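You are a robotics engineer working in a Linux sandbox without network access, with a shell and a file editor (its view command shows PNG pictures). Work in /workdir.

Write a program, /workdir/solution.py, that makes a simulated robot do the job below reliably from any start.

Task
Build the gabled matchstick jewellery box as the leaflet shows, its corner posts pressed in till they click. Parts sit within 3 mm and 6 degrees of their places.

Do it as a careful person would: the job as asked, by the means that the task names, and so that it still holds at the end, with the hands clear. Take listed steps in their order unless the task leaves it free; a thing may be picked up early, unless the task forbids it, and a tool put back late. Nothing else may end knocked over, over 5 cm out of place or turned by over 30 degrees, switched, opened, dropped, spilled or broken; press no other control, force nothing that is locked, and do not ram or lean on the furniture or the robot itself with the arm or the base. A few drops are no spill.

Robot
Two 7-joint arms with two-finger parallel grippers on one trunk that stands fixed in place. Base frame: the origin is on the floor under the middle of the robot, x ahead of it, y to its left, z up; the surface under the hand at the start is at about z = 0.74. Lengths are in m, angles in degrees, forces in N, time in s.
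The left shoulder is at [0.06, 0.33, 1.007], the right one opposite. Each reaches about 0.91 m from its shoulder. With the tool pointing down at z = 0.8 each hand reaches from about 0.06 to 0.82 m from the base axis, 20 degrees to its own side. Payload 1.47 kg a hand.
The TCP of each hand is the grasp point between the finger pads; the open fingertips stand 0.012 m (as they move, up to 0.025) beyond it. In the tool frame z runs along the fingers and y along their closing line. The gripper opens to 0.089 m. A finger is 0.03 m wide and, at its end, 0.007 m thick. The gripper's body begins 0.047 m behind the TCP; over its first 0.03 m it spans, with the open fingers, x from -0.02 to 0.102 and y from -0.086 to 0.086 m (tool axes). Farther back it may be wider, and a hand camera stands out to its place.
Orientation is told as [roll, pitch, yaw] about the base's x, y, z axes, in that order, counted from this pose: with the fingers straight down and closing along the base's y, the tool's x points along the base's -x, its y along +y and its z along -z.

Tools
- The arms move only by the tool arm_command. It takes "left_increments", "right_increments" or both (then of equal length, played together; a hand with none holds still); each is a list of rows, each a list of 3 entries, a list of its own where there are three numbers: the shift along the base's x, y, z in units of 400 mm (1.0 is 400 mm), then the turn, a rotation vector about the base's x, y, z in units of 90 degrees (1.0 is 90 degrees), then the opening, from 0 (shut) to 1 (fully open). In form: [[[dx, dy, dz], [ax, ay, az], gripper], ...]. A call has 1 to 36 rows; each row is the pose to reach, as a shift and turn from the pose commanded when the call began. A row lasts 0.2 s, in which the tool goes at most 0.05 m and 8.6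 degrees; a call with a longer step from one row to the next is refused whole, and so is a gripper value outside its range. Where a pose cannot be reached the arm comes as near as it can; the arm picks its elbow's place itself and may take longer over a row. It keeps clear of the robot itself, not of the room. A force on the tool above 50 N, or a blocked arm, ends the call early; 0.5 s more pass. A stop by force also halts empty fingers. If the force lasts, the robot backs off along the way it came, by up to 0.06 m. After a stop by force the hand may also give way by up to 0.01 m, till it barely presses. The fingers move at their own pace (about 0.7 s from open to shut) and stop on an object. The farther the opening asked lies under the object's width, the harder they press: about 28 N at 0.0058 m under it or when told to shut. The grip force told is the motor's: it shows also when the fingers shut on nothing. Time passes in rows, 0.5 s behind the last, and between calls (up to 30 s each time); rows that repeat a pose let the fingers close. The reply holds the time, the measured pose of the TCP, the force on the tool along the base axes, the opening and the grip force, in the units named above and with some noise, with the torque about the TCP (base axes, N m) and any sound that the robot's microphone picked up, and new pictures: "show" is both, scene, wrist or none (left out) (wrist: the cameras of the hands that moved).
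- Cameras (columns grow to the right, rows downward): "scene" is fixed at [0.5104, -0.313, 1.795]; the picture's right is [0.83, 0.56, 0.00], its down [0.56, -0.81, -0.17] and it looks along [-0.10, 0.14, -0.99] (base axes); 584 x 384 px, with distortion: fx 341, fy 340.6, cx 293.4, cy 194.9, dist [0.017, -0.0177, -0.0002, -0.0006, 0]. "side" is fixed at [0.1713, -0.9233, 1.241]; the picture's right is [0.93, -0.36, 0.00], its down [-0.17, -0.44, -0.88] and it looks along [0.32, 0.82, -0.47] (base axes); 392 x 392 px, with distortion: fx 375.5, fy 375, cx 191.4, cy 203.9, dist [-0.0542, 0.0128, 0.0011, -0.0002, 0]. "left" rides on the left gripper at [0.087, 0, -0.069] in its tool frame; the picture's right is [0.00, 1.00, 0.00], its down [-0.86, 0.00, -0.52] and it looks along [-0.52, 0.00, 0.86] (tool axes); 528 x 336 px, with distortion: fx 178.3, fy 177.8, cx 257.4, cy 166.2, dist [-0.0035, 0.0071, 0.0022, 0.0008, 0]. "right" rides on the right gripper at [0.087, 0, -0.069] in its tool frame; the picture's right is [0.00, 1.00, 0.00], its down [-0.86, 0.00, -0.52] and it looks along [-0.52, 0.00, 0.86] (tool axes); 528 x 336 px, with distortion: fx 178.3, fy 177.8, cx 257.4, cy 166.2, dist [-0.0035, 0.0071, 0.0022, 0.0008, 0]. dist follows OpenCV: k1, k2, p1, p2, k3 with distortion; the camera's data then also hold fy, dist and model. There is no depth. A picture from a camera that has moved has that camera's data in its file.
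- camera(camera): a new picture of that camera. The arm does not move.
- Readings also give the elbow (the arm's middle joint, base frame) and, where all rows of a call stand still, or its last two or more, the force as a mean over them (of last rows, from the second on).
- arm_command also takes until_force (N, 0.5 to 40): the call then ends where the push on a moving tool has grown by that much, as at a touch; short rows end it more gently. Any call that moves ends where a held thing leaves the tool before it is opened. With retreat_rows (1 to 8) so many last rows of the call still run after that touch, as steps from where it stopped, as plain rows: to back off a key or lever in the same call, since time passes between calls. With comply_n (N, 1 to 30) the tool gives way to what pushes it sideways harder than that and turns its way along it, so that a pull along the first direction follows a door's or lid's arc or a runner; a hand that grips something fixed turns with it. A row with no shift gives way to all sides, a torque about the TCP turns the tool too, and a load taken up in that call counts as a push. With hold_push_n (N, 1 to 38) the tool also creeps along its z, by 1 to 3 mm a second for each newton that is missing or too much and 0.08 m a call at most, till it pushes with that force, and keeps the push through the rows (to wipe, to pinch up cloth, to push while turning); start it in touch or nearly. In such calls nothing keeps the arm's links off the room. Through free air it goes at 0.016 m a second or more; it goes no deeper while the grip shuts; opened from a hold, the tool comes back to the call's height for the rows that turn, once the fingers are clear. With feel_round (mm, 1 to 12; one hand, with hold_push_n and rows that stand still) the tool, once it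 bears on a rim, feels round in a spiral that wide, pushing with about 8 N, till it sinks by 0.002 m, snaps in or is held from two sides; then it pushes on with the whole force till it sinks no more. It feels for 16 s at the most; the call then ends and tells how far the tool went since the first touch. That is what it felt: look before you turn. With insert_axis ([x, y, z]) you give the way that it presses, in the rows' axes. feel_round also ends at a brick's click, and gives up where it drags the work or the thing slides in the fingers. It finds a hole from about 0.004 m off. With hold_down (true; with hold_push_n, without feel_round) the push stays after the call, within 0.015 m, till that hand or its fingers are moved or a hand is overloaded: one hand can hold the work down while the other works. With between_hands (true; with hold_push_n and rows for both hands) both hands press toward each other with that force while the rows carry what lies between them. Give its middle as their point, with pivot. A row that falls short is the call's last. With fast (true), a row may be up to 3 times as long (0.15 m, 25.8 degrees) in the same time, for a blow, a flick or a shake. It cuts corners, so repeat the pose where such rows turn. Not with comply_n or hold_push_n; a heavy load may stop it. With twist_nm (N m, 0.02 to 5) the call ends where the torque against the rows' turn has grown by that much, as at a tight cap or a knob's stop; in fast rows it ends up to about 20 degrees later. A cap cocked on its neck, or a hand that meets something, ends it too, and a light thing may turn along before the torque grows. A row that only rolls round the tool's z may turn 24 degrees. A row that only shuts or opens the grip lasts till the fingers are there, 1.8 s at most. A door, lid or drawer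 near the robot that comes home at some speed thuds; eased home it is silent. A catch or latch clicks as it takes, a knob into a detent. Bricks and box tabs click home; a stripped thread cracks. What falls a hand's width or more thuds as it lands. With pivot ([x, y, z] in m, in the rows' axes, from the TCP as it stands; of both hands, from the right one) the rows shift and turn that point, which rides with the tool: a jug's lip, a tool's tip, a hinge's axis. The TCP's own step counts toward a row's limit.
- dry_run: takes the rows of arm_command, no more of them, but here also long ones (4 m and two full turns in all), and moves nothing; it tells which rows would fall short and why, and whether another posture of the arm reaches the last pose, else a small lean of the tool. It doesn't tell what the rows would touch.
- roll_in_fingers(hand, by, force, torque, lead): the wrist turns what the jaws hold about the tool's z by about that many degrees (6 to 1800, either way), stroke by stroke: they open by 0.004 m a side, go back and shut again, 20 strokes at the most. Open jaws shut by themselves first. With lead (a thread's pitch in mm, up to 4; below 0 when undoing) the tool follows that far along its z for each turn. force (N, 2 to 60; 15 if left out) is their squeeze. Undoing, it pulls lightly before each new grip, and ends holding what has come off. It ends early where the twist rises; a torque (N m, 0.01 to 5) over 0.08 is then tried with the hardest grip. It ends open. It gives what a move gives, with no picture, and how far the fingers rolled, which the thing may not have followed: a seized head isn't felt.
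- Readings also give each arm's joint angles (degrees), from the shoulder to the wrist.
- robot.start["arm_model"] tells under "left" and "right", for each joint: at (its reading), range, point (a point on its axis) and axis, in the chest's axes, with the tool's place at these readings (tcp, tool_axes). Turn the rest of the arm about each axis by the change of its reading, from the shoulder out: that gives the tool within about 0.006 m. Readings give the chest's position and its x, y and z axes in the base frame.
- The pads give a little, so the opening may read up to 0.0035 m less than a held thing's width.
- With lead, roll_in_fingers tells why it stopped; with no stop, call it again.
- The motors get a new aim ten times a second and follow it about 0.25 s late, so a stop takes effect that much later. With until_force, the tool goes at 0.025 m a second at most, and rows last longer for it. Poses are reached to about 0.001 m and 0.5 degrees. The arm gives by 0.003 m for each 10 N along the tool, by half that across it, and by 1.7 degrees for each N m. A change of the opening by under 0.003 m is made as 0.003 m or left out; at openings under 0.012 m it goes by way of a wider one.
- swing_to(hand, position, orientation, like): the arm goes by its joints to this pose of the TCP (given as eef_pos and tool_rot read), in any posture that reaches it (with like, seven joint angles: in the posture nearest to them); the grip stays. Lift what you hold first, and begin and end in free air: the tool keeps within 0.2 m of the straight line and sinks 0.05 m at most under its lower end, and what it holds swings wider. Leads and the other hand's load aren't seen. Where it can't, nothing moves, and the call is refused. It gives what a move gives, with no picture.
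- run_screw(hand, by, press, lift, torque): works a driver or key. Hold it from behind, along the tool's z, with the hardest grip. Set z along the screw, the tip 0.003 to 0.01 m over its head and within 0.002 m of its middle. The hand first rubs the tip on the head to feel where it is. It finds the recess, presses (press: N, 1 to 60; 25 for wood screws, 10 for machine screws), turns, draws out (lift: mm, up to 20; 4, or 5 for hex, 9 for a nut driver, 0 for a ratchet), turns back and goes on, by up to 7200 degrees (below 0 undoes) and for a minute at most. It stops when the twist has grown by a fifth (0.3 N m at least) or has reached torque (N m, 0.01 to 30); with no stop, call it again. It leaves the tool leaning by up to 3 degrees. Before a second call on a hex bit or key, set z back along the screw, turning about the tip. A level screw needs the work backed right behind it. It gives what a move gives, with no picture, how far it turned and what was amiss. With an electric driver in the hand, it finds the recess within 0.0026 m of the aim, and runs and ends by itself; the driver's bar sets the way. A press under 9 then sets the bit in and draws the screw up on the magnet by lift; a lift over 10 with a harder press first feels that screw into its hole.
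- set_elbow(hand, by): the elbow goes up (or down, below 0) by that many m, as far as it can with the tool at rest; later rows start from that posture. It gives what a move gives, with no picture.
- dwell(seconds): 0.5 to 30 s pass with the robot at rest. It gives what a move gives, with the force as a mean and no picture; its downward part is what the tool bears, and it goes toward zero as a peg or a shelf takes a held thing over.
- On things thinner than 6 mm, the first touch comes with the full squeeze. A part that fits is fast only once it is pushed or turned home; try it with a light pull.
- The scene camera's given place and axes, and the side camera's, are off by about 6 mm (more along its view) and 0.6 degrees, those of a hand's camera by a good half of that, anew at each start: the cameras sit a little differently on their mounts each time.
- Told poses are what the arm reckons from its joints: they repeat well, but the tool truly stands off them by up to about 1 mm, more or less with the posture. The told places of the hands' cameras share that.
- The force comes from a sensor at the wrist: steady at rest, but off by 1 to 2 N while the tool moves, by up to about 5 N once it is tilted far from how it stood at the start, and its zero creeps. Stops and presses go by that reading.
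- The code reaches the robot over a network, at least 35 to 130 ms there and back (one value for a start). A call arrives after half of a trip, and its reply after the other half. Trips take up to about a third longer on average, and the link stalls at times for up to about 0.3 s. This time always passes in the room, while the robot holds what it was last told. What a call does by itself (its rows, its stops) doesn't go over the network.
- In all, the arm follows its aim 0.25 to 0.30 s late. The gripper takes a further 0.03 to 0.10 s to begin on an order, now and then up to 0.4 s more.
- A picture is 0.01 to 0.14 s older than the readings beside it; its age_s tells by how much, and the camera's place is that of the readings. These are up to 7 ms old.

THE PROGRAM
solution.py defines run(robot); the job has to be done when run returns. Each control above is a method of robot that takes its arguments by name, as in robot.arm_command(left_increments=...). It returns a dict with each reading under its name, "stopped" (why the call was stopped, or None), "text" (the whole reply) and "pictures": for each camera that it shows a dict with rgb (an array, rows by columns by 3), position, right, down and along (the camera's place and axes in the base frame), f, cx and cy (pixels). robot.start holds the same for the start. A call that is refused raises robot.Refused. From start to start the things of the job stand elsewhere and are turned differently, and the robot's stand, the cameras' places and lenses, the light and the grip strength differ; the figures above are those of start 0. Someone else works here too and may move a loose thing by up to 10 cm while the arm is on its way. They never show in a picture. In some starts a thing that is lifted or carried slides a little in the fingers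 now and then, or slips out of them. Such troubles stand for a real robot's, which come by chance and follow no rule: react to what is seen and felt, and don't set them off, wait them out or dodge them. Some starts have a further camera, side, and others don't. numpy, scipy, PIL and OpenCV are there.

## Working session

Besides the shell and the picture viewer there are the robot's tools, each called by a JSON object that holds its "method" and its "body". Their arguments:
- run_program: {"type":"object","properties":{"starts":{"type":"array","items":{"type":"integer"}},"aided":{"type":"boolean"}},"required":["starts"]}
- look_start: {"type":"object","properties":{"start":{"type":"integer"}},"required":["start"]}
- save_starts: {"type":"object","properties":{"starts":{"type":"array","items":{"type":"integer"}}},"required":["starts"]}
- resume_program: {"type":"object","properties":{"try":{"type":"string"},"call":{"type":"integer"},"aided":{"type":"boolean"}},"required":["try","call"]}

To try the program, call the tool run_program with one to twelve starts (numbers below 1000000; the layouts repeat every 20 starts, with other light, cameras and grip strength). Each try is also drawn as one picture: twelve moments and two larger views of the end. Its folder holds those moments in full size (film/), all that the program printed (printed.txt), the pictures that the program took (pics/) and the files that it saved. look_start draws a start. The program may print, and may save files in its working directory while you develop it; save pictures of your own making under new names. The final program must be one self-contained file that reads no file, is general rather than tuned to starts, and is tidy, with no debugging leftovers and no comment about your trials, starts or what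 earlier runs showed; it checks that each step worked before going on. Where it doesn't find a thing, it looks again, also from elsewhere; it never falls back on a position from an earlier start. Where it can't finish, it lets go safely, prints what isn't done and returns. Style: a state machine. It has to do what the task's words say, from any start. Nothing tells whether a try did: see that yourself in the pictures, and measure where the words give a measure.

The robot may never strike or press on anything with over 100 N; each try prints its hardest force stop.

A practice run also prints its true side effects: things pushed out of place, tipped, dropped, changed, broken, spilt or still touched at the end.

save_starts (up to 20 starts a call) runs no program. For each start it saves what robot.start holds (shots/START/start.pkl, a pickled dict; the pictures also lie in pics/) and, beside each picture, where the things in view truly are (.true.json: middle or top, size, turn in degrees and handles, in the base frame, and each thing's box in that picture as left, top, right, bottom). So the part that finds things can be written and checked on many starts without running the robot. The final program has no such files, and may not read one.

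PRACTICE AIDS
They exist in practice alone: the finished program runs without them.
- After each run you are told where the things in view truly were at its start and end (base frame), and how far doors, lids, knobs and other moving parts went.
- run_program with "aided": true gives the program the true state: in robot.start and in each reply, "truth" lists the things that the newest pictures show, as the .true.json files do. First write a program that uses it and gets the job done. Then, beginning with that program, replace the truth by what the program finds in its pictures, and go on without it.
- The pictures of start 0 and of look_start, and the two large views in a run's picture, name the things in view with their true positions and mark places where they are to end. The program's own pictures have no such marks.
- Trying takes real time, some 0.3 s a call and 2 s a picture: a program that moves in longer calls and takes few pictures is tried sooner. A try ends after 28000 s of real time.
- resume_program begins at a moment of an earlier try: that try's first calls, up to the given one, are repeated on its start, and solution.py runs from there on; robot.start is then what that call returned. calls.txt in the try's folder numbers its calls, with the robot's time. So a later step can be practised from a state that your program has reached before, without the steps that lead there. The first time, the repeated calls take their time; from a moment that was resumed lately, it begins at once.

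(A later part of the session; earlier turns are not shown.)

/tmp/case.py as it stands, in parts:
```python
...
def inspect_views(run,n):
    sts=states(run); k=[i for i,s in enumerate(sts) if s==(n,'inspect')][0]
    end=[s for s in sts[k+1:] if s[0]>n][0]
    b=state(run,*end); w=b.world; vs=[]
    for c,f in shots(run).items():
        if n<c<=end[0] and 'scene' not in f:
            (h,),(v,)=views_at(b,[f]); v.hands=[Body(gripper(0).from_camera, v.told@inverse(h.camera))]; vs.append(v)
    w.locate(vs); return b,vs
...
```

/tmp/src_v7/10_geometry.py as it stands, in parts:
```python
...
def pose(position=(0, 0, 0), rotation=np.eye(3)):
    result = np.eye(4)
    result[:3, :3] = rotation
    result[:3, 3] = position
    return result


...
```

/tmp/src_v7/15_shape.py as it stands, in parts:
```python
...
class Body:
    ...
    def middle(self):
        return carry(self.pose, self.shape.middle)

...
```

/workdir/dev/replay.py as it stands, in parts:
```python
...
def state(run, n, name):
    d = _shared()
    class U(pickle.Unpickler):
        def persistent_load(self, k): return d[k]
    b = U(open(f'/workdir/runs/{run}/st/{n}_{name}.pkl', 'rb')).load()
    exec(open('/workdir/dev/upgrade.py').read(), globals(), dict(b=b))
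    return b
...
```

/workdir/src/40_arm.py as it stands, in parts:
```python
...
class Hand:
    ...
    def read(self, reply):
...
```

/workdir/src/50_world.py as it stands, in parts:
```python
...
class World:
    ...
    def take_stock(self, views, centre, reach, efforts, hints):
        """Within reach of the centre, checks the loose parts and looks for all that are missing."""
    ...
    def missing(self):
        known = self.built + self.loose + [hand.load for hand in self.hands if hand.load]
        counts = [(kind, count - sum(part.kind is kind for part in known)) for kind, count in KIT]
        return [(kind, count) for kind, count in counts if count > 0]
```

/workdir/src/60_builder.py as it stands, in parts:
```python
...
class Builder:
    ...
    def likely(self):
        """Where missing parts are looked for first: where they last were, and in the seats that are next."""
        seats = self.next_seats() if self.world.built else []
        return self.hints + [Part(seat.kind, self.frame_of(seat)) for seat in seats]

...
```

```bash
cd /workdir; cat src/35_finding.py
```

```text
# --------------------------------------------------------------------------
# Finding parts: several pictures vote on what fills each small cube of space.
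# --------------------------------------------------------------------------

WOODEN, REDDISH, BLUISH, BARE = range(4)
TINT = np.full(len(LIT), WOODEN)
TINT[[RED, VELVET]], TINT[BLUE], TINT[[NOTHING, TABLE, GREEN]] = REDDISH, BLUISH, BARE
FLAT, FREE = np.array([3, 3, 0.1, 0.05, 0.05, 6]), np.array([3, 3, 3, 6, 6, 6])

# A pose in which a part may lie: how it is free to move, whether it is in its rack, and what else speaks for it.
Lead = collections.namedtuple("Lead", "frame freedom racked credit", defaults=(FREE, False, 0))


def tints(rgb):
    """How much each pixel looks like wood, red, blue, or the bare mat or table."""
    def ramp(value, low, high):
        return np.clip((value - low) / (high - low), 0, 1)

    r, g, b = np.moveaxis(rgb.clip(0), -1, 0)
    warm = ramp((r - b) / (r + b + 10), 0.1, 0.18) * ramp(r - g, -6, 4)
    red = warm * ramp((r - 2 * g + b) / (r + 20), 0.08, 0.35)
    blue = ramp((b - np.maximum(r, g)) / (b + 15), 0.1, 0.3)
    return np.stack([warm - red, red, blue, (1 - np.maximum(warm, blue)) * ramp(g, 12, 24)], -1)


class Stance:
    """A way for a kind of part to lie, with points that tell it: on its marks, its wood, inside it and around it."""

    def __init__(self, kind, rest, racked):
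        def some(points, count):
            return points[random.permutation(len(points))[:count]] @ rest

        self.kind, self.rest, self.racked = kind, rest, racked
        self.period = max(360 / np.sum(kind.likes[:, :3, :3] @ rest[2] @ rest[2] > 0.99), 180 * self.racked)
        solids = kind.solids + (kind.rack.solids if self.racked else [])
        corners = np.vstack([s.corners for s in solids]) @ rest.T
        low, high = corners.min(0), corners.max(0)
        self.foot, self.radius = low[2], np.linalg.norm(high[:2] - low[:2]) / 2
        xs, ys = [np.arange(low[k], high[k], 0.7) for k in (0, 1)]
        tops = np.array([s.tops(pose(rotation=rest), xs, ys) for s in solids])
        surface = np.dstack([*np.meshgrid(xs, ys, indexing="ij"), tops.max(0) - 0.7])
        tint = np.where(np.isfinite(surface[..., 2]), TINT[[s.paint for s in solids]][tops.argmax(0)], BARE)
        mark = BLUISH if (tint == BLUISH).any() else REDDISH
        random = np.random.default_rng(0)
        cloud = random.uniform(np.r_[low[:2] - 9, low[2] + 2], np.r_[high[:2] + 9, high[2] + 2], (8000, 3))
        outside = np.min([(cloud @ rest @ s.normals.T - s.offsets).max(1) for s in solids], 0)
        hull = ConvexHull(kind.corners).equations
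        around = (outside > 4) & (outside < 9) & ((cloud @ rest @ hull[:, :3].T + hull[:, 3]).max(1) > 3)
        self.probes = [(mark, some(surface[tint == mark], 50)), (WOODEN, some(surface[tint == WOODEN], 40)),
                       (BARE, some(cloud[outside < 0], 60)), (BARE, some(cloud[around], 70))]

    def score(self, mean):
        """How well the part is borne out, from 0 to 1, given the mean of a tint over some of its points."""
        mark, wood, inside, around = [mean(tint, points) if len(points) else 0.6 for tint, points in self.probes]
        return (0.3 + 0.7 * np.sqrt(mark)) * (0.4 + 0.6 * wood) * (1 - inside) ** 2 * (0.2 + 0.8 * around)


@functools.cache
def stances(kind, effort):
    """The ways to look for a part: as it is laid out, also on its other sides, or leaning on something."""
    usual = [Stance(kind, kind.rests[0], kind.rack is not None)]
    if effort == 0:
        return usual + [Stance(kind, rest, False) for rest in kind.rests[1:] if kind is FINIAL]
    if effort == 1:
        return usual + [Stance(kind, rest, False) for rest in kind.rests[kind.rack is None:]]
    seen, leaning = [rest[2] for rest in kind.rests], []
    for rest, tilt in itertools.product(kind.rests, np.vstack([np.outer((30, -30, 60, -60), axis) for axis in (EX, EY)])):
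        rotation = turn(tilt) @ rest
        if (kind.likes[:, :3, :3] @ rotation[2] @ np.transpose(seen)).max() < 0.95:
            seen.append(rotation[2])
            leaning.append(Stance(kind, rotation, False))
    return leaning


class Volume:
    """A block of cubes; each has its mean tints over the views, and how bare it looks in the barest."""

    CELL = 2.0

    def __init__(self, views, low, high):
        self.low = np.array(low, float)
        self.size = np.ceil((high - self.low) / self.CELL).astype(int)
        sums = np.zeros((self.size[2], self.size[1], self.size[0], 4), np.float32)
        bare = np.zeros(sums.shape[:-1], np.float32)
        for view in views:
            places = view.grid
            hands = cv2.dilate((draw(view, places[::4, ::4], view.hands)[2] >= 0).astype(np.uint8), np.ones((3, 3)))
            clear = view.inside(places) & (np.kron(hands, np.ones((4, 4)))[:len(places), :places.shape[1]] == 0)
            tint = tints(view.colours(places))
            weight = clear * np.maximum(-unit(view.rays(places))[..., 2] - 0.4, 0)
            votes = (np.dstack([tint[..., :BARE], np.ones_like(weight)]) * weight[..., None]).astype(np.float32)
            barest = cv2.erode((tint[..., BARE] * (weight > 0)).astype(np.float32), np.ones((3, 3)))
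            lens = np.array([[view.f, 0, view.centre[0]], [0, view.f, view.centre[1]], [0, 0, 1]]) @ view.pose[:3, :3].T
            for k in range(self.size[2]):
                layer = lens @ np.column_stack([EX * self.CELL, EY * self.CELL,
                                                self.low + EZ * k * self.CELL - view.eye])
                warp = dict(M=layer, dsize=tuple(self.size[:2]), flags=cv2.INTER_LINEAR | cv2.WARP_INVERSE_MAP)
                sums[k] += cv2.warpPerspective(votes, **warp)
                np.maximum(bare[k], cv2.warpPerspective(barest, **warp), out=bare[k])
        bare[sums[..., BARE] == 0] = 1
        sums /= np.maximum(sums[..., BARE:], 0.4)
        sums[..., BARE] = bare
        self.cubes = np.ascontiguousarray(np.moveaxis(sums, -1, 0))

    def at(self, tint, points):
        index = np.clip(((points - self.low) / self.CELL + 0.5).astype(np.int32), 0, self.size - 1)
        return self.cubes[tint][index[..., 2], index[..., 1], index[..., 0]]

    def claim(self, body):
        """Takes a known body out of the vote."""
        first = np.clip((body.corners.min(0) - 6 - self.low) // self.CELL, 0, self.size).astype(int)
        last = np.clip((body.corners.max(0) + 8 - self.low) // self.CELL, 0, self.size).astype(int)
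        index = np.mgrid[first[0]:last[0], first[1]:last[1], first[2]:last[2]].reshape(3, -1).T
        x, y, z = index[body.shape.holds(carry(inverse(body.pose), self.low + index * self.CELL), 2.5)].T
        self.cubes[:BARE, z, y, x] = 0
        self.cubes[BARE, z, y, x] = np.maximum(self.cubes[BARE, z, y, x], 0.7)

    def guesses(self, stance, levels, count):
        """The best poses of a part that lies flat on one of these levels, by trying every place and turn."""
        @functools.cache
        def layer(tint, k):
            sheet = self.cubes[tint, np.clip(k, 0, self.size[2] - 1)]
            sheet = sheet if tint == BARE else cv2.dilate(sheet, np.ones((3, 3)))
            return np.pad(sheet[::2, ::2], rim, constant_values=tint == BARE)

        def mean(tint, points):
            offsets = np.round(((points - middle) @ rotation.T + EZ * (height - self.low[2])) / self.CELL / (2, 2, 1))
            total = np.zeros((rows, columns), np.float32)
            for x, y, z in offsets.astype(int) + (rim, rim, 0):
                total += layer(tint, z)[y:y + rows, x:x + columns]
            return total / len(points)

        middle = stance.kind.middle
        rim = int(stance.radius / self.CELL / 2) + 8
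        columns, rows = (self.size[:2] + 1) // 2
        peaks = []
        for level, yaw in itertools.product(levels, np.arange(0, stance.period, min(250 / stance.radius, 20))):
            rotation, height = turn(EZ * yaw) @ stance.rest, level - stance.foot + stance.rest[2] @ middle
            scores = stance.score(mean)
            for y, x in np.argwhere((scores == cv2.dilate(scores, np.ones((5, 5)))) & (scores > 0.08)):
                centre = np.r_[self.low[:2] + np.array([x, y]) * 2 * self.CELL, height]
                peaks.append((scores[y, x], Part(stance.kind, pose(centre - rotation @ middle, rotation))))
        chosen = []
        for _, part in sorted(peaks, key=lambda peak: -peak[0])[:600]:
            if len(chosen) < count and not any(same(part, other, 12, 25) for other in chosen):
                chosen.append(part)
        return chosen

    def improve(self, stance, frame, freedom):
        """Climbs from a guess by random steps; returns the score and the pose."""
        random = np.random.default_rng(0)
        middle = stance.kind.middle
        scale = (freedom > 1) * np.repeat([1, 60 / stance.radius], 3)
        for size in np.repeat([3.0, 2.0, 1.2, 0.7], 3):
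            steps = random.normal(size=(100, 6)) * size * scale * (random.random((100, 6)) < 0.6)
            steps[0] = 0
            poses = np.tile(np.eye(4), (len(steps), 1, 1))
            poses[:, :3, :3] = Rotation.from_rotvec(steps[:, 3:], degrees=True).as_matrix() @ frame[:3, :3]
            poses[:, :3, 3] = carry(frame, middle) + steps[:, :3] - poses[:, :3, :3] @ middle
            sunk = np.maximum(TABLE_HEIGHT - carry_all(poses, stance.kind.corners)[..., 2].min(1), 0)
            scores = stance.score(lambda tint, points: self.at(tint, carry_all(poses, points)).mean(1)) - 0.03 * sunk
            frame = poses[scores.argmax()]
        return scores.max(), frame


def stray_red(view, scene):
    """Which pixels of a view are red though no known thing there is."""
    paint = draw(view, view.grid, scene + view.hands)[3]
    known = ndimage.maximum_filter(np.isin(paint, (RED, VELVET, WALNUT, HAND)), 3)
    return (tints(view.colours(view.grid))[..., REDDISH] > 0.5) & ~known & view.inside(view.grid)


def red_streaks(view, red):
    """The straight streaks among these pixels, as the rays through their ends."""
    labels, count = ndimage.label(ndimage.binary_dilation(red, iterations=2))
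    ways = np.array([turn(EZ * angle)[0, :2] for angle in range(0, 180, 3)])
    streaks = []
    for label in range(1, count + 1):
        spots = view.grid[red & (labels == label)]
        while len(spots) > 20:
            offsets = np.round(ways @ (spots - spots.mean(0)).T / 3).astype(int)
            votes = [np.bincount(row - row.min()) for row in offsets]
            best = np.argmax([row.max() for row in votes])
            near = np.abs(offsets[best] - offsets[best].min() - votes[best].argmax()) <= 1
            middle = spots[near].mean(0)
            way = np.linalg.svd(spots[near] - middle, full_matrices=False)[2][0]
            along = (spots[near] - middle) @ way
            if np.ptp(along) > 16:
                streaks.append(view.rays(middle + np.outer([along.min(), along.max()], way)))
            spots = spots[~near]
    return streaks


def red_rods(views, reds, low, high):
    """The ends of the rows of match heads in a block of space that such streaks in several views agree on."""
    sheets = [(view.eye, rays, unit(np.cross(*rays))) for view, red in zip(views, reds) for rays in red_streaks(view, red)]
    rods = []
    for one, two in itertools.combinations(sheets, 2):
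        way = np.cross(one[2], two[2])
        if np.linalg.norm(way) > 0.2 and np.linalg.norm(one[0] - two[0]) > 30:
            ends = np.vstack([eye + rays * ((other - eye) @ normal / (rays @ normal))[:, None]
                              for (eye, rays, _), (other, _, normal) in ((one, two), (two, one))])
            along = ends @ unit(way)
            shared = np.ptp(along[:2]) + np.ptp(along[2:]) - np.ptp(along)
            if np.all((ends > low) & (ends < high)) and 30 < np.ptp(along) < min(165, 2.5 * shared):
                rods.append((shared ** 2 / np.ptp(along), ends[[along.argmin(), along.argmax()]]))

    def agree(one, two):
        way = unit(one[1] - one[0])
        return np.linalg.norm(np.cross(two - one[0], way), axis=1).max() < 5 and abs((two - one).mean(0) @ way) < 30

    chosen = []
    for _, rod in sorted(rods, key=lambda entry: -sum(size for size, other in rods if agree(entry[1], other)) - entry[0]):
        if not any(agree(other, rod) for other in chosen):
            chosen.append(rod)
    return chosen[:6]


def poses_along(kind, rod, volume, relief):
    """The likeliest poses in which one of the part's rows of match heads lies along the rod."""
    rows = [solid for solid in kind.solids if solid.paint == RED and solid.radius > 30]
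    heading, length = unit(rod[1] - rod[0]), np.linalg.norm(rod[1] - rod[0])
    spins = Rotation.from_rotvec(np.outer(range(0, 360, 6), heading), degrees=True)
    frames = []
    for row, sign in itertools.product(rows, (1, -1)):
        way = np.linalg.svd(row.corners - row.middle)[2][0]
        spare = (np.ptp(row.corners @ way) - length) / 2
        rotations = (spins * Rotation.align_vectors([heading], [sign * way])[0]).as_matrix()
        frames += [pose(rod.mean(0) + heading * slide - rotation @ row.middle, rotation)
                   for slide in np.linspace(-spare, spare, 3) for rotation in rotations if spare > -10]
    if not frames:
        return []
    frames = np.array(frames)
    marks, cores = carry_all(frames, np.vstack([row.skin(12) for row in rows])), carry_all(frames, kind.core[:150])
    scores = ((0.1 + volume.at(REDDISH, marks).mean(1)) * (1 - volume.at(BARE, cores).mean(1)) ** 2
              * (1 - np.mean(relief.headroom(cores, 0) < -2.5, 1)) ** 3)
    chosen = []
    for frame in frames[np.argsort(-scores)[:200]]:
        if len(chosen) < 5 and not any(same(Part(kind, frame), other, 8, 10) for other in chosen):
            chosen.append(Part(kind, frame))
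    return chosen


def red_spots(views, reds, low, high):
    """The points in a block of space where the sights on small red blobs in several views meet."""
    sights = []
    for view, red in zip(views, reds):
        labels, count = ndimage.label(ndimage.binary_dilation(red, iterations=4))
        blobs = [view.grid[red & (labels == label)] for label in range(1, count + 1)]
        sights += [(view.eye, unit(view.rays(blob.mean(0)))) for blob in blobs
                   if len(blob) > 3 and np.ptp(blob, axis=0).max() < 36]
    eyes, rays = np.reshape(sights, (-1, 2, 3)).transpose(1, 0, 2)
    points = (eyes[:, None] + rays[:, None] * np.arange(80, 420, 2)[:, None]).reshape(-1, 3)
    points = points[np.all((points > low) & (points < high), 1)]
    near = np.exp(-np.sum(np.cross(points[:, None] - eyes, rays) ** 2, -1) / 5 ** 2)
    spots = []
    while len(spots) < 4 and near.sum(1).max(initial=0) > 1.3:
        best = near.sum(1).argmax()
        spots.append(points[best])
        near[:, near[best] > 0.1] = 0
    return spots


def posts_from(spot, views):
    """Leads to a post that has its heads at this spot; its sticks show as stripes along it."""
    frames = np.array([turn(EZ * yaw) @ turn(EY * tilt) for yaw in range(0, 360, 4) for tilt in range(12, 169, 6)])
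    points = spot - frames[:, None, :, 2] * np.linspace(8, 68, 11)[:, None]
    stripes = np.zeros(len(frames))
    for view in [view for view in views if view.inside(view.project(spot)[0])]:
        down, right = np.gradient(np.log(view.colours(view.grid).clip(0).sum(-1) + 60))
        field = cv2.GaussianBlur(np.dstack([right ** 2 - down ** 2, 2 * right * down, right ** 2 + down ** 2]), (0, 0), 2.5)
        places = view.project(points)[0]
        x, y = unit(places[:, -1] - places[:, 0]).T[..., None]
        cosine, sine, size = cv2.split(cv2.remap(field, (places + view.centre).astype(np.float32), None, cv2.INTER_LINEAR))
        stripes -= ((cosine * (x * x - y * y) + sine * 2 * x * y) / (size + 0.003)).mean(1)
    rotations = [frames[stripes.argmax()] @ turn(EZ * roll) for roll in (0, 22, 45, 68)]
    return [Lead(pose(spot - 3 * EZ - 73 * rotation[:, 2], rotation)) for rotation in rotations]


def astray(part, frame):
    """Distance and angle between a part and a pose, whichever of its like sides it shows."""
    cosine = (np.einsum("kab,ab->k", (part.pose @ part.kind.likes)[:, :3, :3], frame[:3, :3]).max() - 1) / 2
    return np.linalg.norm(part.middle - carry(frame, part.kind.middle)), np.degrees(np.arccos(np.clip(cosine, -1, 1)))


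def same(part, other, distance, angle):
    return all(np.array(astray(part, other.pose)) < (distance, angle))


def overlap(part, other):
    """Whether a good share of the part would lie inside the other body."""
    return other.shape.holds(carry(inverse(other.pose) @ part.pose, part.shape.core)).mean() > 0.15


def confirm(views, bodies, scene, spread, reaches):
    """Fits some bodies, as one, to their edges in the views; returns the share of the first one's edges found."""
    middle = bodies[0].middle
    nearest = sorted(views, key=lambda view: np.linalg.norm(view.eye - middle))[:5]
    others = [body for body in scene if body not in bodies]
    matches = fit(nearest, bodies, others + bodies, [Unknown(bodies, spread, pose(middle))], reaches)
    share, count = support(matches, bodies[0])
    return share * min(count / 20, 1)


def gain(views, part, scene):
    """Where the part would change the colours in the views, how much better it explains them; from -1 to 1."""
    points = carry(part.pose, part.shape.core)
    scene = [body for body in scene if body is not part]
    total, weight = 0.0, 10.0
    for view in views:
        places, depth = view.project(points)
        places = places[(depth > 0) & view.inside(places)]
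        if len(places):
            _, _, owner, paint = draw(view, places, [part] + scene + view.hands)
            seen, rows = tints(view.colours(places[None])[0]), np.flatnonzero(owner == 0)
            with_it, without = TINT[paint[rows]], TINT[draw(view, places, scene)[3][rows]]
            total += np.sum(seen[rows, with_it] - seen[rows, without])
            weight += np.sum(np.where(with_it == without, 0.1, 1))
    return total / weight


def bearing(part, relief):
    """From 0 to 1, how well the part lies on the things beneath it: neither in them nor in the air."""
    sunk = np.mean(relief.headroom(carry(part.pose, part.shape.core), 0) < -2.5)
    borne = relief.headroom(carry(part.pose, part.shape.skin), 2).min() < 4
    return max(1 - 2.5 * sunk, 0) * (1 if borne else 0.6)


def proposals(kind, count, volume, relief, levels, effort, hints, rods):
    """Leads to a part from its rows of match heads, from where it is likely to be, and from the votes."""
    for rod in rods:
        yield from (Lead(part.pose) for part in poses_along(kind, rod, volume, relief))
    for hint in [hint for hint in hints if hint.kind is kind]:
        yield Lead(hint.pose, FREE / 2)
        yield Lead(volume.improve(Stance(kind, hint.pose[:3, :3], False), hint.pose, FREE)[1])
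    for stance in stances(kind, effort):
        guesses = volume.guesses(stance, [BOARD_HEIGHT] if stance.racked else levels, 2 * count + 3)
        freedoms = [FLAT] if stance.racked else [FREE] if effort > 1 else [FLAT, FREE]
        for guess, freedom in itertools.product(guesses, freedoms):
            score, frame = volume.improve(stance, guess.pose, freedom)
            if score > 0.1:
                yield Lead(frame, freedom, stance.racked)


def find(kind, count, leads, views, scene, relief, board):
    """Up to `count` parts of a kind that are not yet in the scene, each followed by its rack if it has one.

    More is asked of a find by the leaflet, whose pictures look like parts.
    """
    tried = []
    for frame, freedom, racked, credit in leads:
        part, *_ = bodies = [Part(kind, frame)] + [Body(kind.rack, frame) for _ in range(racked)]
        if not any(same(part, other[0], 2, 5) for _, other in tried):
            share = confirm(views, bodies, scene, freedom, (4, 3, 2, 1.5))
            better = gain(views, part, scene)
            merit = (share - 0.06 * (freedom is not FLAT)) * (0.3 + better) * (racked or bearing(part, relief)) + credit / 2
            x, y, _ = carry(inverse(board.pose), part.middle)
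            if min(share - 0.5, better - 0.15) + credit > 0 and merit > (0.6 if x > 200 and abs(y) < 300 else 0.22):
                tried.append((merit, bodies))
            TRACE(kind, merit, share, better, part)
    found = []
    for _, bodies in sorted(tried, key=lambda entry: -entry[0]):
        if len(found) < count and not any(overlap(bodies[0], other) for other in scene + sum(found, [])):
            found.append(bodies)
    return found
```

```bash
cd /workdir; cat dev/core.py | head -30; cat dev/trace.py; cat dev/upgrade.py; cat > /tmp/c1.py <<'E'
exec(open('/tmp/case.py').read())
import time, sys
for run,n in [('030_start77',370),('030_start63',442),('030_start65',469),('030_start67',385),('030_start71',71)][int(sys.argv[1])::2]:
    b0=state(run,n,'inspect')
    b,vs=inspect_views(run,n); w=b.world
    print(run,n,'spot',b0.spot,'missing',[(k.name,c) for k,c in w.missing()], len(vs))
    t=time.time(); before=list(w.loose)
    w.take_stock(vs,b0.spot,np.array([135,135]),(1,2),b.likely())
    print('  took',round(time.time()-t,1),'missing',[(k.name,c) for k,c in w.missing()])
    for p in w.loose:
        if p not in before: print('  new',p.kind.name,p.middle.round(1),p.pose[:3,2].round(2))
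E
(python /tmp/c1.py 0 > /tmp/c1_0.txt 2>&1 &  python /tmp/c1.py 1 > /tmp/c1_1.txt 2>&1; wait); cat /tmp/c1_0.txt /tmp/c1_1.txt
```

```text
import glob,json,sys,pickle,time
def TRACE(*a): pass
for _f in sorted(glob.glob('/workdir/src/*.py')):
    exec(compile(open(_f).read(),_f,'exec'))
np.set_printoptions(precision=2,suppress=True,linewidth=170)
def loadpic(path):
    c=json.load(open(path.replace('.png','.json')))
    c['rgb']=cv2.imread(path)[:,:,::-1].copy()
    return c
def overlay(view,matches,scale=3,crop=None,found=True):
    im=cv2.resize(view.rgb.astype(np.uint8)[:,:,::-1],None,fx=scale,fy=scale,interpolation=cv2.INTER_CUBIC)
    for m in matches:
        if m['view'] is not view: continue
        r,_,P=misfit(m);pl=view.project(P)[0]
        a=(view.pixels(pl)+0.5)*scale-0.5;b=(view.pixels(pl-r[:,None]*m['normal'])+0.5)*scale-0.5
        for p,q,w,rr in zip(a,b,m['weight'],r):
            col=(255,0,255) if w<0.3 else (255,255,0) if abs(rr)<0.9 else (0,255,255)
            cv2.circle(im,tuple(np.round(p*16).astype(int)),16,col,-1,cv2.LINE_AA,4)
            if w>=0.3 and found: cv2.line(im,tuple(np.round(p*16).astype(int)),tuple(np.round(q*16).astype(int)),col,1,cv2.LINE_AA,4)
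    if crop: im=im[int(crop[1]*scale):int(crop[3]*scale),int(crop[0]*scale):int(crop[2]*scale)]
    return im
def render(view,bodies,step=1):
    H,W=view.rgb.shape[:2]
    u,v=np.meshgrid(np.arange(0,W,step),np.arange(0,H,step))
    K=np.array([[view.scale[0],0,view.centre[0]],[0,view.scale[1],view.centre[1]],[0,0,1]])
    pl=cv2.undistortPoints(np.c_[u.ravel(),v.ravel()].astype(float)[:,None],K,view.dist).reshape(u.shape+(2,))*view.f
    return draw(view,pl,bodies)[0].astype(np.uint8)[:,:,::-1]
def tile(ims,cols,out='/workdir/v/a.png'):
    H=max(i.shape[0] for i in ims);W=max(i.shape[1] for i in ims)
    ims=[cv2.copyMakeBorder(np.ascontiguousarray(i),0,H-i.shape[0],0,W-i.shape[1],0) for i in ims]


# ---- development only ----
import time, pickle, os, sys
np.set_printoptions(precision=2, suppress=True, linewidth=200)
_T0 = time.time(); _N = [0]; _LOG = open('log.txt', 'w', buffering=1); _CALLS = [0]
def LOG(*a): print(*a, file=_LOG)
def _extra(text):
    return [l for l in text.split('\n') if not any(k in l for k in ('_eef_pos', '_tool_rot', '_contact_force', '_moment', '_width', '_grasp_force', '_joint angles', '_elbow', 'chest ', 'clock:', 'joints allow', 'mean force'))]
def _overlay(view, matches, part, scale=3):
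    im = cv2.resize(view.rgb.astype(np.uint8)[:, :, ::-1], None, fx=scale, fy=scale, interpolation=cv2.INTER_CUBIC)
    for m in matches:
        if m['view'] is not view: continue
        r, _, P = misfit(m); pl = view.project(P)[0]
        a = (view.pixels(pl) + 0.5) * scale - 0.5
        for p, w, rr in zip(a, m['weight'], r):
            col = (255, 0, 255) if w < 0.3 else ((255, 255, 0) if m['body'] is not part else (0, 255, 0)) if abs(rr) < 0.9 else (0, 255, 255)
            cv2.circle(im, tuple(np.round(p * 16).astype(int)), 16, col, -1, cv2.LINE_AA, 4)
    c = view.pixels(view.project(part.middle)[0]) * scale
    x0 = int(np.clip(c[0] - 300, 0, im.shape[1] - 600)); y0 = int(np.clip(c[1] - 250, 0, im.shape[0] - 500))
    return im[y0:y0 + 500, x0:x0 + 600]
def _save(tag, views, matches, part):
    _N[0] += 1
    name = '%03d_%s.jpg' % (_N[0], tag); cv2.imwrite(name, np.hstack([_overlay(v, matches, part) for v in views])); return name
_TRUTH = {}
_NAMES = {'cushion': 'ring cushion', 'dish': 'earring dish', 'lid': 'lid board', 'gable': 'gable end', 'post': 'corner post'}
def _true(part):
    ts = [t for t in _TRUTH.get('last', []) if t['name'] == _NAMES.get(part.kind.name, part.kind.name)]
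    if not ts: return ''
    t = min(ts, key=lambda t: np.linalg.norm(np.array(t['centre']) * 1000 - part.middle))
    if np.linalg.norm(np.array(t['centre']) * 1000 - part.middle) > 40: return ''
    return 'true-seen %s tilt %s' % ((np.array(t['centre']) * 1000 - part.middle).round(1), t['tilt'])
def TRACE(tag, *a):
    B = _TRUTH['builder']
    if isinstance(tag, Kind):
        if a[1] > 0.4 and 'VERBOSE' in globals(): LOG('      find', tag.name, 'merit %.2f share %.2f gain %.2f' % a[:3], a[3].middle.round(1), 'up', a[3].pose[2, :3])
    elif tag in ('pick', 'verify'):
        views, part, share, ref, col = a
        ms = [m for m in (match_edges(v, part, B.world.scene + v.hands, 2, 3) for v in views) if m]
        LOG('   ', tag, part.kind.name, 'share %.2f col %.2f' % (share, col), 'off', part.middle - carry(ref, part.kind.middle), turn_of(part.pose[:3, :3] @ ref[:3, :3].T), 'shift', B.job.hand.seen[:3, 3] - B.job.hand.tool[:3, 3], _true(part), _save(tag, views, ms, part))
    elif tag == 'measure':
        views, part, ms, slide = a; job = B.job
        LOG('    measure', 'share %.2f n %d' % support(ms, part), 'slide', slide.step.round(1), 'off', part.middle - carry(job.goal, part.kind.middle), turn_of(part.pose[:3, :3] @ job.goal[:3, :3].T), _true(part), _save(tag, views, ms, part))
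    elif tag == 'insert':
        h = a[0]
        LOG('    insert h %.2f' % a[1], 'F', h.force, 'M', (h.wrench - h.zero)[3:], 'lat', ((h.seen @ h.in_hand)[:3, 3] - B.job.goal[:3, 3])[:2])
    elif tag == 'closed':
        LOG('    closed w %.1f' % a[0].width, 'F', a[0].force, 'before', step_of(a[1]), 'after', step_of(a[2]))
    else:
        LOG('   ', tag, *a)
class _Spy:
    def __init__(self, robot): self._r = robot; self.start = robot.start; self.Refused = robot.Refused
    def __getattr__(self, name):
        f = getattr(self._r, name)
        def call(**k):
            try: r = f(**k)
            except self._r.Refused as e:
                LOG('      REFUSED', name, str(e)[:200]); raise
            _CALLS[0] += 1
            if name == 'swing_to' and np.abs(np.array(r[k['hand'] + '_joint angles']) - k['like']).max() > 15: LOG('      #%d SWINGDEV' % _CALLS[0], k['hand'], np.round(k['like']), np.round(r[k['hand'] + '_joint angles']))
            if r.get('truth'): _TRUTH['last'] = r['truth']
            ex = _extra(r['text']) if name != 'camera' else ''
            if ex or r['stopped']: LOG('      #%d' % _CALLS[0], name, (r['stopped'] or '')[:70], str([e for e in ex if e != r['stopped']])[:200])
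            return r
        return call
def _shared():
    d = {k: v for k, v in globals().items() if isinstance(v, Shape)}
    d.update({'rack_' + k: v.rack for k, v in list(d.items()) if isinstance(v, Kind) and v.rack})
    d.update({'seat%d_%d' % (i, j): s for i, st in enumerate(LEAFLET) for j, s in enumerate(st)})
    d.update({'class_' + k: v for k, v in globals().items() if isinstance(v, type) and v.__module__ == Builder.__module__})
    d['robot'] = _TRUTH['robot']
    return d
def _dump(b, name):
    ids = {id(v): k for k, v in _shared().items()}
    class P(pickle.Pickler):
        def persistent_id(self, o): return ids.get(id(o))
    for h in b.world.hands: h.reply = {k: h.reply[k] for k in ('text', 'stopped')}
    b.truth = _TRUTH.get('last', [])
    os.makedirs('st', exist_ok=True)
    with open('st/%d_%s.pkl' % (_CALLS[0], name), 'wb') as f: P(f).dump(b)
def _load(path):
    d = _shared()
    class U(pickle.Unpickler):
        def persistent_load(self, k): return d[k]
    return U(open(path, 'rb')).load()
def _wrap(name):
    f = getattr(Builder, name)
    def g(self):
        j = self.job
        info = ''
        if name == 'approach':
            ln = lambda t: np.degrees(np.arccos(np.clip(-t[2, 2], -1, 1)))
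            info = '%s %s cost %.1f lean %.0f/%.0f w %.0f open %.0f/%.0f at %s to %s' % (j.part.kind.name, j.hand.name, j.plan.cost, ln(j.plan.pick @ j.plan.grip), ln(j.plan.put @ j.plan.grip), j.plan.width, j.plan.pick_opening, j.plan.put_opening, j.part.middle.round(0), j.goal[:3, 3].round(0))
        if name == 'align': info = 'watchers %d' % len(j.watchers)
        if name == 'approach' and len(j.plans) > 1: info += ' RELAY'
        if name == 'approach' and j.seat is None: info += ' STOP'
        LOG('#%d %.0fs' % (_CALLS[0], time.time() - _T0), name, info)
        _dump(self, name)
        try: return f(self)
        except Hitch as e:
            LOG('    HITCH', e); raise
        except Exception:
            import traceback; LOG('    CRASH', traceback.format_exc()); raise
    g.__name__ = name
    setattr(Builder, name, g)
for _n in 'survey search lay_aside drag shove check inspect choose approach grasp hand_over abandon carry align enter insert press release verify finish recover give_up'.split():
    if hasattr(Builder, _n): _wrap(_n)
def run(robot):
    _TRUTH['robot'] = _Spy(robot)
    if 'RESUME' in globals():
        b = _load(RESUME); exec(open('/workdir/dev/upgrade.py').read(), globals(), dict(b=b)); n, state = os.path.basename(RESUME)[:-4].split('_', 1)
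        _CALLS[0] = int(n); real = getattr(b, state)
        def first():
            del b.survey
            return real
        b.survey = first
    else:
        b = Builder(_TRUTH['robot'])
    _TRUTH['builder'] = b
    if 'SETUP' in globals(): SETUP(b)
    b.run()
    LOG('END #%d %.0fs' % (_CALLS[0], time.time() - _T0), 'left', [s.kind.name for st in b.steps for s in st])
    print('END #%d %.0fs' % (_CALLS[0], time.time() - _T0), 'hitches', b.hitches, 'left', len([s for st in b.steps for s in st]))
# brings pickled states of older runs up to date
for _h in b.world.hands:
    if not hasattr(_h, 'firm'): _h.firm = _h.doubt is not None and bool(_h.doubt[0] < 1)
for _p in b.world.built + b.world.loose + ([b.job.part] if b.job else []):
    if not hasattr(_p, 'seat'):
        _p.seat = None
        if _p in b.world.built[1:]:
            _ss = [(astray(_p, b.frame_of(_s))[0], _i, _s) for _i, _s in enumerate(sum(LEAFLET, [])) if _s.kind is _p.kind] if False else []
            for _s in sum(LEAFLET, []):
                if _s.kind is _p.kind and astray(_p, b.frame_of(_s))[0] < 6: _p.seat = _s
for _k, _v in dict(hints=[], shoved=[], stuck=None, checked=False).items():
    if not hasattr(b, _k): setattr(b, _k, _v)
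if b.job and not hasattr(b.job, 'felt'): b.job.felt = np.zeros(2)
for _k, _v in dict(searches=0, misses=0, suspect=False).items():
    if not hasattr(b, _k): setattr(b, _k, _v)
if b.job and not hasattr(b.job, 'source'): b.job.source = Part(b.job.part.kind, b.job.plan.pick)
for _pl in (b.job.plans if b.job else []):
    if not hasattr(_pl, 'index'): _pl.index = int(np.argmin(np.abs(grips_of(b.job.part.kind).tools - _pl.grip).sum((1, 2))))
030_start77 370 spot [553.64  21.06 898.05] missing [('dish', 1)] 3
  took 30.1 missing []
  new dish [571.9  75.  780.1] [-0.04 -0.99  0.11]
030_start65 469 spot [455.51 -46.88 881.33] missing [('cushion', 1)] 3
  took 26.1 missing []
  new cushion [343.2 -14.8 782.7] [0.36 0.93 0.  ]
030_start71 71 spot [ 638.46 -103.03  836.93] missing [('post', 1)] 3
  took 20.4 missing []
  new post [ 623.6 -111.6  777.3] [-0.04 -1.   -0.01]
030_start63 442 spot [569.34  69.08 905.02] missing [('dish', 1)] 3
  took 27.8 missing []
  new dish [561.9  94.1 777.7] [-0.    0.03 -1.  ]
030_start67 385 spot [569.36 -12.18 899.01] missing [('dish', 1)] 3
  took 29.8 missing []
  new dish [566.7 -18.2 778.9] [-0.16  0.99  0.  ]
```

```bash
cd /workdir; cat src/47_grasp.py src/45_space.py
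```

```text
# --------------------------------------------------------------------------
# Choosing a grip that works both where a part lies and where it is to go.
# --------------------------------------------------------------------------

BROAD, RUN_IN = 52, 42


class Grips:
    """The ways to take a kind of part: tool poses in its frame, with their widths and costs."""

    def __init__(self, kind):
        entries = []
        for number, (axis, region, aim, frame) in enumerate(kind.pinches):
            closing, one, two = np.roll(np.eye(3), -axis, 0)
            width = np.ptp(region.corners[:, axis])
            depths = np.arange(-3, 12, 0.75) if width > BROAD else np.arange(-6, 25, 1.5)
            shifts = np.array(list(itertools.product(range(-12, 13, 3), depths)))
            face = aim + np.mgrid[-45:45, -45:45].reshape(2, -1).T @ np.array([one, two])
            face = face[region.holds(face)] - aim
            ample = min(len(face), 350 if width > BROAD else 600)
            off_centre = np.linalg.norm((np.array(aim) - kind.pinches[0][2])[:2])
            for angle, flip in itertools.product(range(0, 360, 10), (1, -1)):
                along = turn(closing * angle) @ one
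                axes = np.column_stack([np.cross(flip * closing, along), flip * closing, along])
                across, depth = (face @ axes)[:, ::2].T[:, None] - shifts.T[:, :, None]
                pad = (np.abs(across) < 14.5) & (depth < -0.5) & (depth > -33)
                area = pad.sum(1)
                drift = np.linalg.norm(pad @ face / np.maximum(area, 1)[:, None], axis=1)
                cost = 4 * np.log(ample / np.clip(area, 1, ample)) + drift / 6
                cost += np.abs(shifts[:, 0]) / 20 + off_centre / 20 + 4 * (width > BROAD)
                for k in np.flatnonzero(area > 0.16 * ample):
                    tool = frame @ pose(aim + axes @ (shifts[k, 0], 0, shifts[k, 1] - gripper(width).tip), axes)
                    entries.append((cost[k], tool, width, number * 1000 + (angle + 1) * flip))
        entries.sort(key=lambda entry: entry[0])
        columns = [np.array(column) for column in zip(*entries)]
        free = by_width(columns[2], lambda rows, width: ~kind.holds(
            carry_all(columns[1][rows], gripper(width + 3.5).tips), 1.0).any(1))
        self.costs, self.tools, self.widths, self.groups = [column[free] for column in columns]


grips_of = functools.cache(Grips)


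def by_width(widths, test):
    """Runs a test on the rows of each width in turn."""
    passed = np.zeros(len(widths), bool)
    for width in np.unique(widths):
        passed[widths == width] = test(widths == width, width)
    return passed


def upward(kind, frame):
    """The way out for a part at this pose: square to the side that it rests on."""
    ways = np.vstack([(frame @ kind.likes)[:, :3, :3] @ rest[2] for rest in kind.rests])
    best = ways[ways[:, 2].argmax()]
    return best if 0.75 < best[2] < 0.998 else EZ


def standing_off(part, tool):
    """The pose from which the gripper makes its way in to the part."""
    return raised(tool, 25) if part.level else tool @ placed(z=-RUN_IN)


class Berth:
    """A part at a pose among the other things: which grips leave room for the gripper there, and reach it.

    The gripper comes straight down or, to a part that is tilted, in along its fingers.
    """

    PLAYS = (16, 11, 7)

    def __init__(self, kind, frame, relief, lift, tilted=False):
        self.kind, self.grips, self.frames = kind, grips_of(kind), frame @ kind.likes
        self.around, self.alone, self.lift, self.tilted = relief, Relief([Body(kind, frame)]), lift, tilted
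        self.leans = np.degrees(np.arccos(np.clip(-self.frames[:, 2, :3] @ self.grips.tools[:, :3, 2].T, -1, 1)))
        self.usable = (self.leans < 95) & (tilted | (np.abs(self.frames[:, 2, :3] @ self.grips.tools[:, :3, 1].T) < 0.32))
        like, grip = np.nonzero(self.usable)
        tools = self.frames[like] @ self.grips.tools[grip]
        self.usable[like, grip] = by_width(self.grips.widths[grip], lambda rows, width: (
            (relief.under(tools[rows], gripper(width + 1).tips, 1) > (0 if width > BROAD else 1.2))
            & self.clear(tools[rows], gripper(width + 8).tips, 2, 1.2)))

    def clear(self, tools, points, margin, headroom):
        """At which tool poses these points of the gripper stay clear, there and on the way there."""
        good = self.alone.under(tools @ placed(z=-RUN_IN * self.tilted), points, margin) > headroom
        for back in np.linspace(0, RUN_IN, 4) if self.tilted else (0,):
            good[good] = self.around.under(tools[good], points - back * EZ, margin) > headroom
            if self.tilted:
                local = carry_all(inverse(self.frames[0]) @ tools[good], points - back * EZ)
                good[good] = ~self.kind.holds(local, margin).any(1)
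        return good

    def play(self, tools, widths):
        """How much wider than the part the fingers can be opened at each pose; 0 where they do not fit."""
        plays = np.zeros(len(tools))
        for play in self.PLAYS:
            todo = np.flatnonzero(plays == 0)
            plays[todo] = play * by_width(widths[todo], lambda rows, width: (
                self.clear(tools[todo[rows]], gripper(width + play).fingers, 2, 1)
                & self.clear(tools[todo[rows]], gripper(width + play).bulk, 6, 3)))
        return plays

    def rate(self, hands, chosen, max_lean):
        """For each hand and grip, the cheapest way there: cost, pose of the part, joints and opening."""
        like, grip = np.nonzero(self.usable[:, chosen] & (self.leans[:, chosen] < max_lean))
        grip = chosen[grip]
        tools = self.frames[like] @ self.grips.tools[grip]
        plays = self.play(tools, self.grips.widths[grip])
        costs = (self.leans[like, grip] / 35) ** 2 + (self.PLAYS[0] - plays) / 10
        ways = {}
        for hand in hands:
            wrists = np.linalg.norm(tools[:, :3, 3] - 250 * tools[:, :3, 2] - hand.chain.shoulder, axis=1)
            rows = np.flatnonzero((plays > 0) & (wrists < 760))
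            if not len(rows):
                continue
            joints, good = hand.chain.solve(tools[rows])
            lifted, rises = hand.chain.solve(raised(tools[rows], self.lift), joints, 8)
            room = np.minimum(hand.chain.room(joints), hand.chain.room(lifted))
            good &= rises & (room > 3) & (self.around.under_arm(hand.chain, joints) > 0)
            totals = costs[rows] + (np.maximum(30 - room, 0) / 14) ** 2
            for k in sorted(np.flatnonzero(good), key=lambda k: -totals[k]):
                row = rows[k]
                ways[hand, grip[row]] = (totals[k], self.frames[like[row]], joints[k],
                                         self.grips.widths[grip[row]] + plays[row])
        return ways


class Plan:
    """A hand and a grip, with the part's pose, the joints and the opening at both ends."""

    def __init__(self, hand, grips, index, here, there):
        self.hand, self.index, self.grip, self.width = hand, index, grips.tools[index], grips.widths[index]
        self.key = (hand.name, grips.groups[index])
        self.cost = grips.costs[index] + here[0] + there[0] + np.abs(here[2] - there[2]).max() / 300
        self.pick, self.pick_joints, self.pick_opening = here[1:]
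        self.put, self.put_joints, self.put_opening = there[1:]


def shortlist(berths, max_lean, tries):
    """Of the grips that may suit all these berths, a few from each direction."""
    groups = berths[0].grips.groups
    chosen = np.flatnonzero(np.all([(b.usable & (b.leans < max_lean)).any(0) for b in berths], 0))
    ranks = np.zeros(len(chosen), int)
    for group in np.unique(groups[chosen]):
        rows = groups[chosen] == group
        ranks[rows] = np.arange(rows.sum())
    return chosen[np.isin(ranks, np.arange(tries) * np.arange(2, tries + 2))]


def direct(hands, source, target, banned):
    """The cheapest plan by which one hand takes a part from one berth to another, in a list, or None."""
    for max_lean, tries, enough in ((22, 3, 5), (52, 4, 8), (95, 12, np.inf)):
        here = source.rate(hands, shortlist((source, target), max_lean, tries), max_lean)
        there = target.rate({hand for hand, _ in here}, np.array(sorted({grip for _, grip in here}), int), max_lean)
        plans = [Plan(hand, source.grips, grip, here[hand, grip], there[hand, grip])
                 for hand, grip in there if (hand, grip) in here]
        best = min((plan for plan in plans if plan.key not in banned), key=lambda plan: plan.cost, default=None)
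        if best and best.cost < enough:
            return [best]
    return None


RELAY_PLAY, RELAY_BACK = 18, 140


def stays_clear(tools, width, shape, margin):
    """At which poses an open gripper can come in along its fingers without touching the shape."""
    points = np.vstack([gripper(width + RELAY_PLAY).fingers[::3], gripper(width + RELAY_PLAY).bulk[::2]])
    sweep = np.vstack([points - back * EZ for back in (0, 12, 30, 60)])
    return ~shape.holds(carry_all(tools, sweep), margin).any(1)


def meeting(hands, tools, relief):
    """A pose of a part in the air where both hands reach their grips on it, and their joints; or None."""
    rotations = Rotation.random(1500, random_state=0).as_matrix()
    ease = sum(rotations @ tool[:3, 2] @ unit(np.array([0.35, -0.65 * hand.side, -0.65]))
               for hand, tool in zip(hands, tools))
    middle = np.mean([tool[:3, 3] for tool in tools], 0)
    frames = np.array([pose((x, 0, z) - rotation @ middle, rotation) for z in (900, 980, 1050)
                       for rotation in rotations[np.argsort(-ease)[:40]] for x in (400, 480)])
    good, near, far = np.ones(len(frames), bool), [], []
    for hand, tool in zip(hands, tools):
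        joints, reached = hand.chain.solve(frames @ tool)
        drawn, leaves = hand.chain.solve(frames @ tool @ placed(z=-RELAY_BACK), joints, 12)
        good &= reached & leaves & (np.minimum(hand.chain.room(joints), hand.chain.room(drawn)) > 6)
        good &= (relief.under(frames @ tool, gripper(60).bulk, 12) > 50) & (relief.under_arm(hand.chain, joints) > 0)
        near.append(joints)
        far.append(drawn)
    for k in np.flatnonzero(good):
        close, away = [[hand.chain.balls(q[k], 60) for hand, q in zip(hands, postures)] for postures in (near, far)]
        arms = [hand.chain.balls(joints[k]) for hand, joints in zip(hands, near)]
        if all(apart(arms[a], close[b]) > 0 and apart(away[a], close[b]) > 10 for a, b in ((0, 1), (1, 0))):
            return frames[k], near[0][k], near[1][k]
    return None


def cheapest(ways, grips, count):
    """The hands and grips of the cheapest ways, no more than two from one direction."""
    chosen = {}
    for hand, grip in sorted(ways, key=lambda key: ways[key][0] + grips.costs[key[1]]):
        chosen.setdefault((hand, grips.groups[grip]), []).append((hand, grip))
    return [key for keys in chosen.values() for key in keys[:2]][:count]


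def relay(hands, source, target, banned):
    """Two plans: one hand picks the part up and holds it out, the other takes it on; or None."""
    kind, grips = source.kind, source.grips
    here, there = [berth.rate(hands, shortlist([berth], 60, 6), 60) for berth in (source, target)]
    takers = [(hand, grip) for hand, grip in cheapest(there, grips, 120)
              if stays_clear(grips.tools[grip][None], grips.widths[grip], kind, 0)[0]]
    pairs = []
    for giver, first in cheapest(here, grips, 40):
        seconds = np.array([grip for hand, grip in takers if hand is not giver], int)
        if (giver.name, grips.groups[first]) in banned or not len(seconds):
            continue
        taker = hands[giver is hands[0]]
        grip, width = grips.tools[first], grips.widths[first]
        for like in kind.likes[::1 + len(kind.likes) // 5] if stays_clear(grip[None], width, kind, 0)[0] else ():
            tools = inverse(grip) @ like @ grips.tools[seconds]
            free = by_width(grips.widths[seconds], lambda rows, other: stays_clear(
                tools[rows], other, gripper(width + RELAY_PLAY / 2), 6))
            pairs += [(here[giver, first][0] + there[taker, second][0] + grips.costs[[first, second]].sum(),
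                       giver, taker, first, second, like) for second in seconds[free]]
    for _, giver, taker, first, second, like in sorted(pairs, key=lambda pair: pair[0])[:90:3]:
        met = meeting((giver, taker), (grips.tools[first], like @ grips.tools[second]), source.around)
        if met:
            held_out = (0, met[0], met[1], grips.widths[first] + RELAY_PLAY)
            taken = (0, met[0] @ like, met[2], grips.widths[second] + RELAY_PLAY)
            return [Plan(giver, grips, first, here[giver, first], held_out),
                    Plan(taker, grips, second, taken, there[taker, second])]
    return None


def free_places(kind, relief):
    """Poses in which a part could be put down on the mat or the table, the usual way up first."""
    radius = np.linalg.norm(kind.high - kind.low) / 2
    room = relief.flat_room()
    cells = np.argwhere(room[::10, ::10] > 0.55 * radius) * 10
    merit = 8 * np.minimum(room[tuple(cells.T)] - radius, 40) - np.linalg.norm(cells + Relief.ORIGIN - (450, 0), axis=1)
    for _ in range(3 if len(cells) else 0):
        cell = cells[merit.argmax()]
        merit[np.linalg.norm(cells - cell, axis=1) < 120] = -np.inf
        for rest, yaw in itertools.product(kind.rests[kind.rack is not None:], (0, 90, 180, 270, 45, 135, 225, 315)):
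            rotation = turn(EZ * yaw) @ rest
            height = relief.heights[tuple(cell)] - (kind.corners @ rotation[2]).min()
            frame = pose(np.r_[cell + Relief.ORIGIN - rotation[:2] @ kind.middle, height], rotation)
            if relief.under(frame[None], kind.skin, 6)[0] > -0.5:
                yield frame


# --------------------------------------------------------------------------
# Free space.
# --------------------------------------------------------------------------

class Relief:
    """Heights of the things on the table, on a grid of 1 mm."""

    ORIGIN, SIZE = np.array([100, -750]), np.array([1000, 1500])

    def __init__(self, bodies, ground=None):
        self.heights = ground.heights.copy() if ground else np.full(self.SIZE, TABLE_HEIGHT, np.float32)
        self.grown = {}
        for body in bodies:
            for solid in body.shape.solids:
                corners = carry(body.pose, solid.corners)[:, :2] - self.ORIGIN
                first, last = np.clip([corners.min(0), corners.max(0) + 2], 0, self.SIZE).astype(int)
                patch = self.heights[first[0]:last[0], first[1]:last[1]]
                xs, ys = [self.ORIGIN[k] + np.arange(first[k], last[k]) for k in (0, 1)]
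                patch[:] = np.maximum(patch, solid.tops(body.pose, xs, ys))

    def heaped(self, rise, least=TABLE_HEIGHT):
        """This relief raised, and filled up to a level."""
        result = Relief([], self)
        np.maximum(self.heights + rise, least, out=result.heights)
        return result

    def levels(self, centre, reach):
        """The heights round a spot that offer the most room to lie on."""
        first, last = np.clip([centre[:2] - reach - self.ORIGIN, centre[:2] + reach - self.ORIGIN], 0, self.SIZE).astype(int)
        heights = self.heights[first[0]:last[0], first[1]:last[1]].ravel()
        levels = [TABLE_HEIGHT, BOARD_HEIGHT]
        for _ in range(4):
            heights = heights[np.abs(heights[:, None] - levels).min(1) > 3.5]
            if len(heights) > 800:
                levels.append(float(np.bincount(np.round(heights).astype(int)).argmax()))
        return levels

    def cells(self, points):
        index = np.clip((points[..., :2] - self.ORIGIN + 0.5).astype(np.int32), 0, self.SIZE - 1)
        return index[..., 0], index[..., 1]

    @staticmethod
    def room(free):
        """For each cell, how far it is to one that is not free."""
        return cv2.distanceTransform(free.astype(np.uint8), cv2.DIST_L2, 5)

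    def flat_room(self):
        """For each cell of the bare mat or table, how far it is to a step."""
        return sum(self.room(np.abs(self.heights - level) < 0.5) for level in (TABLE_HEIGHT, BOARD_HEIGHT))

    def widened(self, margin):
        if margin not in self.grown:
            form = cv2.MORPH_ELLIPSE if margin < 10 else cv2.MORPH_RECT
            self.grown[margin] = cv2.dilate(self.heights, cv2.getStructuringElement(form, (2 * margin + 1,) * 2))
        return self.grown[margin]

    def headroom(self, points, margin):
        """How far each point is above everything that lies within the margin beside it."""
        return points[..., 2] - self.widened(margin)[self.cells(points)]

    def under(self, frames, points, margin):
        """The least headroom of a set of points, at each of many poses."""
        chunks = np.array_split(frames, 1 + len(frames) * len(points) // 300000)
        return np.concatenate([self.headroom(carry_all(chunk, points), margin).min(1) for chunk in chunks])

    def under_arm(self, chain, joints):
        centres, radii = chain.balls(joints)
        return np.minimum((self.headroom(centres, 45) - radii).min(1), chain.off_pedestals(joints))


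def apart(one, other):
    """The least gap between an arm's balls, in each of its postures, and the other arm's in all of theirs."""
    centres = other[0].reshape(-1, 3)
    distances = np.linalg.norm(one[0][:, :, None] - centres, axis=-1)
    return (distances - one[1][:, None] - np.tile(other[1], len(other[0]))).min((1, 2))


def route(hand, other, relief, goal, joints):
    """Poses and postures, over the things and clear of the other arm, between which the arm can swing."""
    chain, outline = hand.chain, hand.outline()
    relief = relief.heaped(0, BOARD_HEIGHT + 30)
    obstacle = other.chain.balls(other.joints, other.width)
    ends, seeds = np.array([hand.tool, goal]), np.array([hand.joints, joints])
    needed = np.maximum(14 - relief.under(ends, outline, 12), 0)
    lifts = sorted(itertools.product((0, 25, 50, 80, 120, 170), repeat=3), key=lambda h: h[0] + h[1] + 1.5 * h[2])
    lifts = np.array(lifts) + np.r_[needed, 0]
    tops = [np.array([raised(end, h) for h in lifts[:, k]]) for k, end in enumerate(ends)]
    (first, leaves), (last, arrives) = [chain.solve(top, seed) for top, seed in zip(tops, seeds)]
    halfway = np.array([raised(tool, h) for tool, h in zip(chain.forward((first + last) / 2)[0], lifts[:, 2])])
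    middle, passes = chain.solve(halfway, (first + last) / 2)
    for k in np.flatnonzero(leaves & arrives & passes):
        stops = [first[k], middle[k], last[k]]
        path = np.vstack([np.linspace(a, b, int(np.abs(b - a).max() / 1.5) + 2) for a, b in zip(stops, stops[1:])])
        whole = np.vstack([np.linspace(seeds[0], first[k], 4)[1:], path[::3], np.linspace(last[k], seeds[1], 4)])
        if (chain.room(np.array(stops)).min() > 0 and relief.under(chain.forward(path)[0], outline, 12).min() > 10
                and relief.under_arm(chain, path).min() > 0
                and apart(chain.balls(whole, hand.width), obstacle).min() > 0):
            direct = lifts[k, 2] == 0 and np.abs(last[k] - first[k]).max() < 70
            return [(tops[0][k], first[k])] + [(halfway[k], middle[k])] * (not direct) + [(tops[1][k], last[k])]
    return None
```

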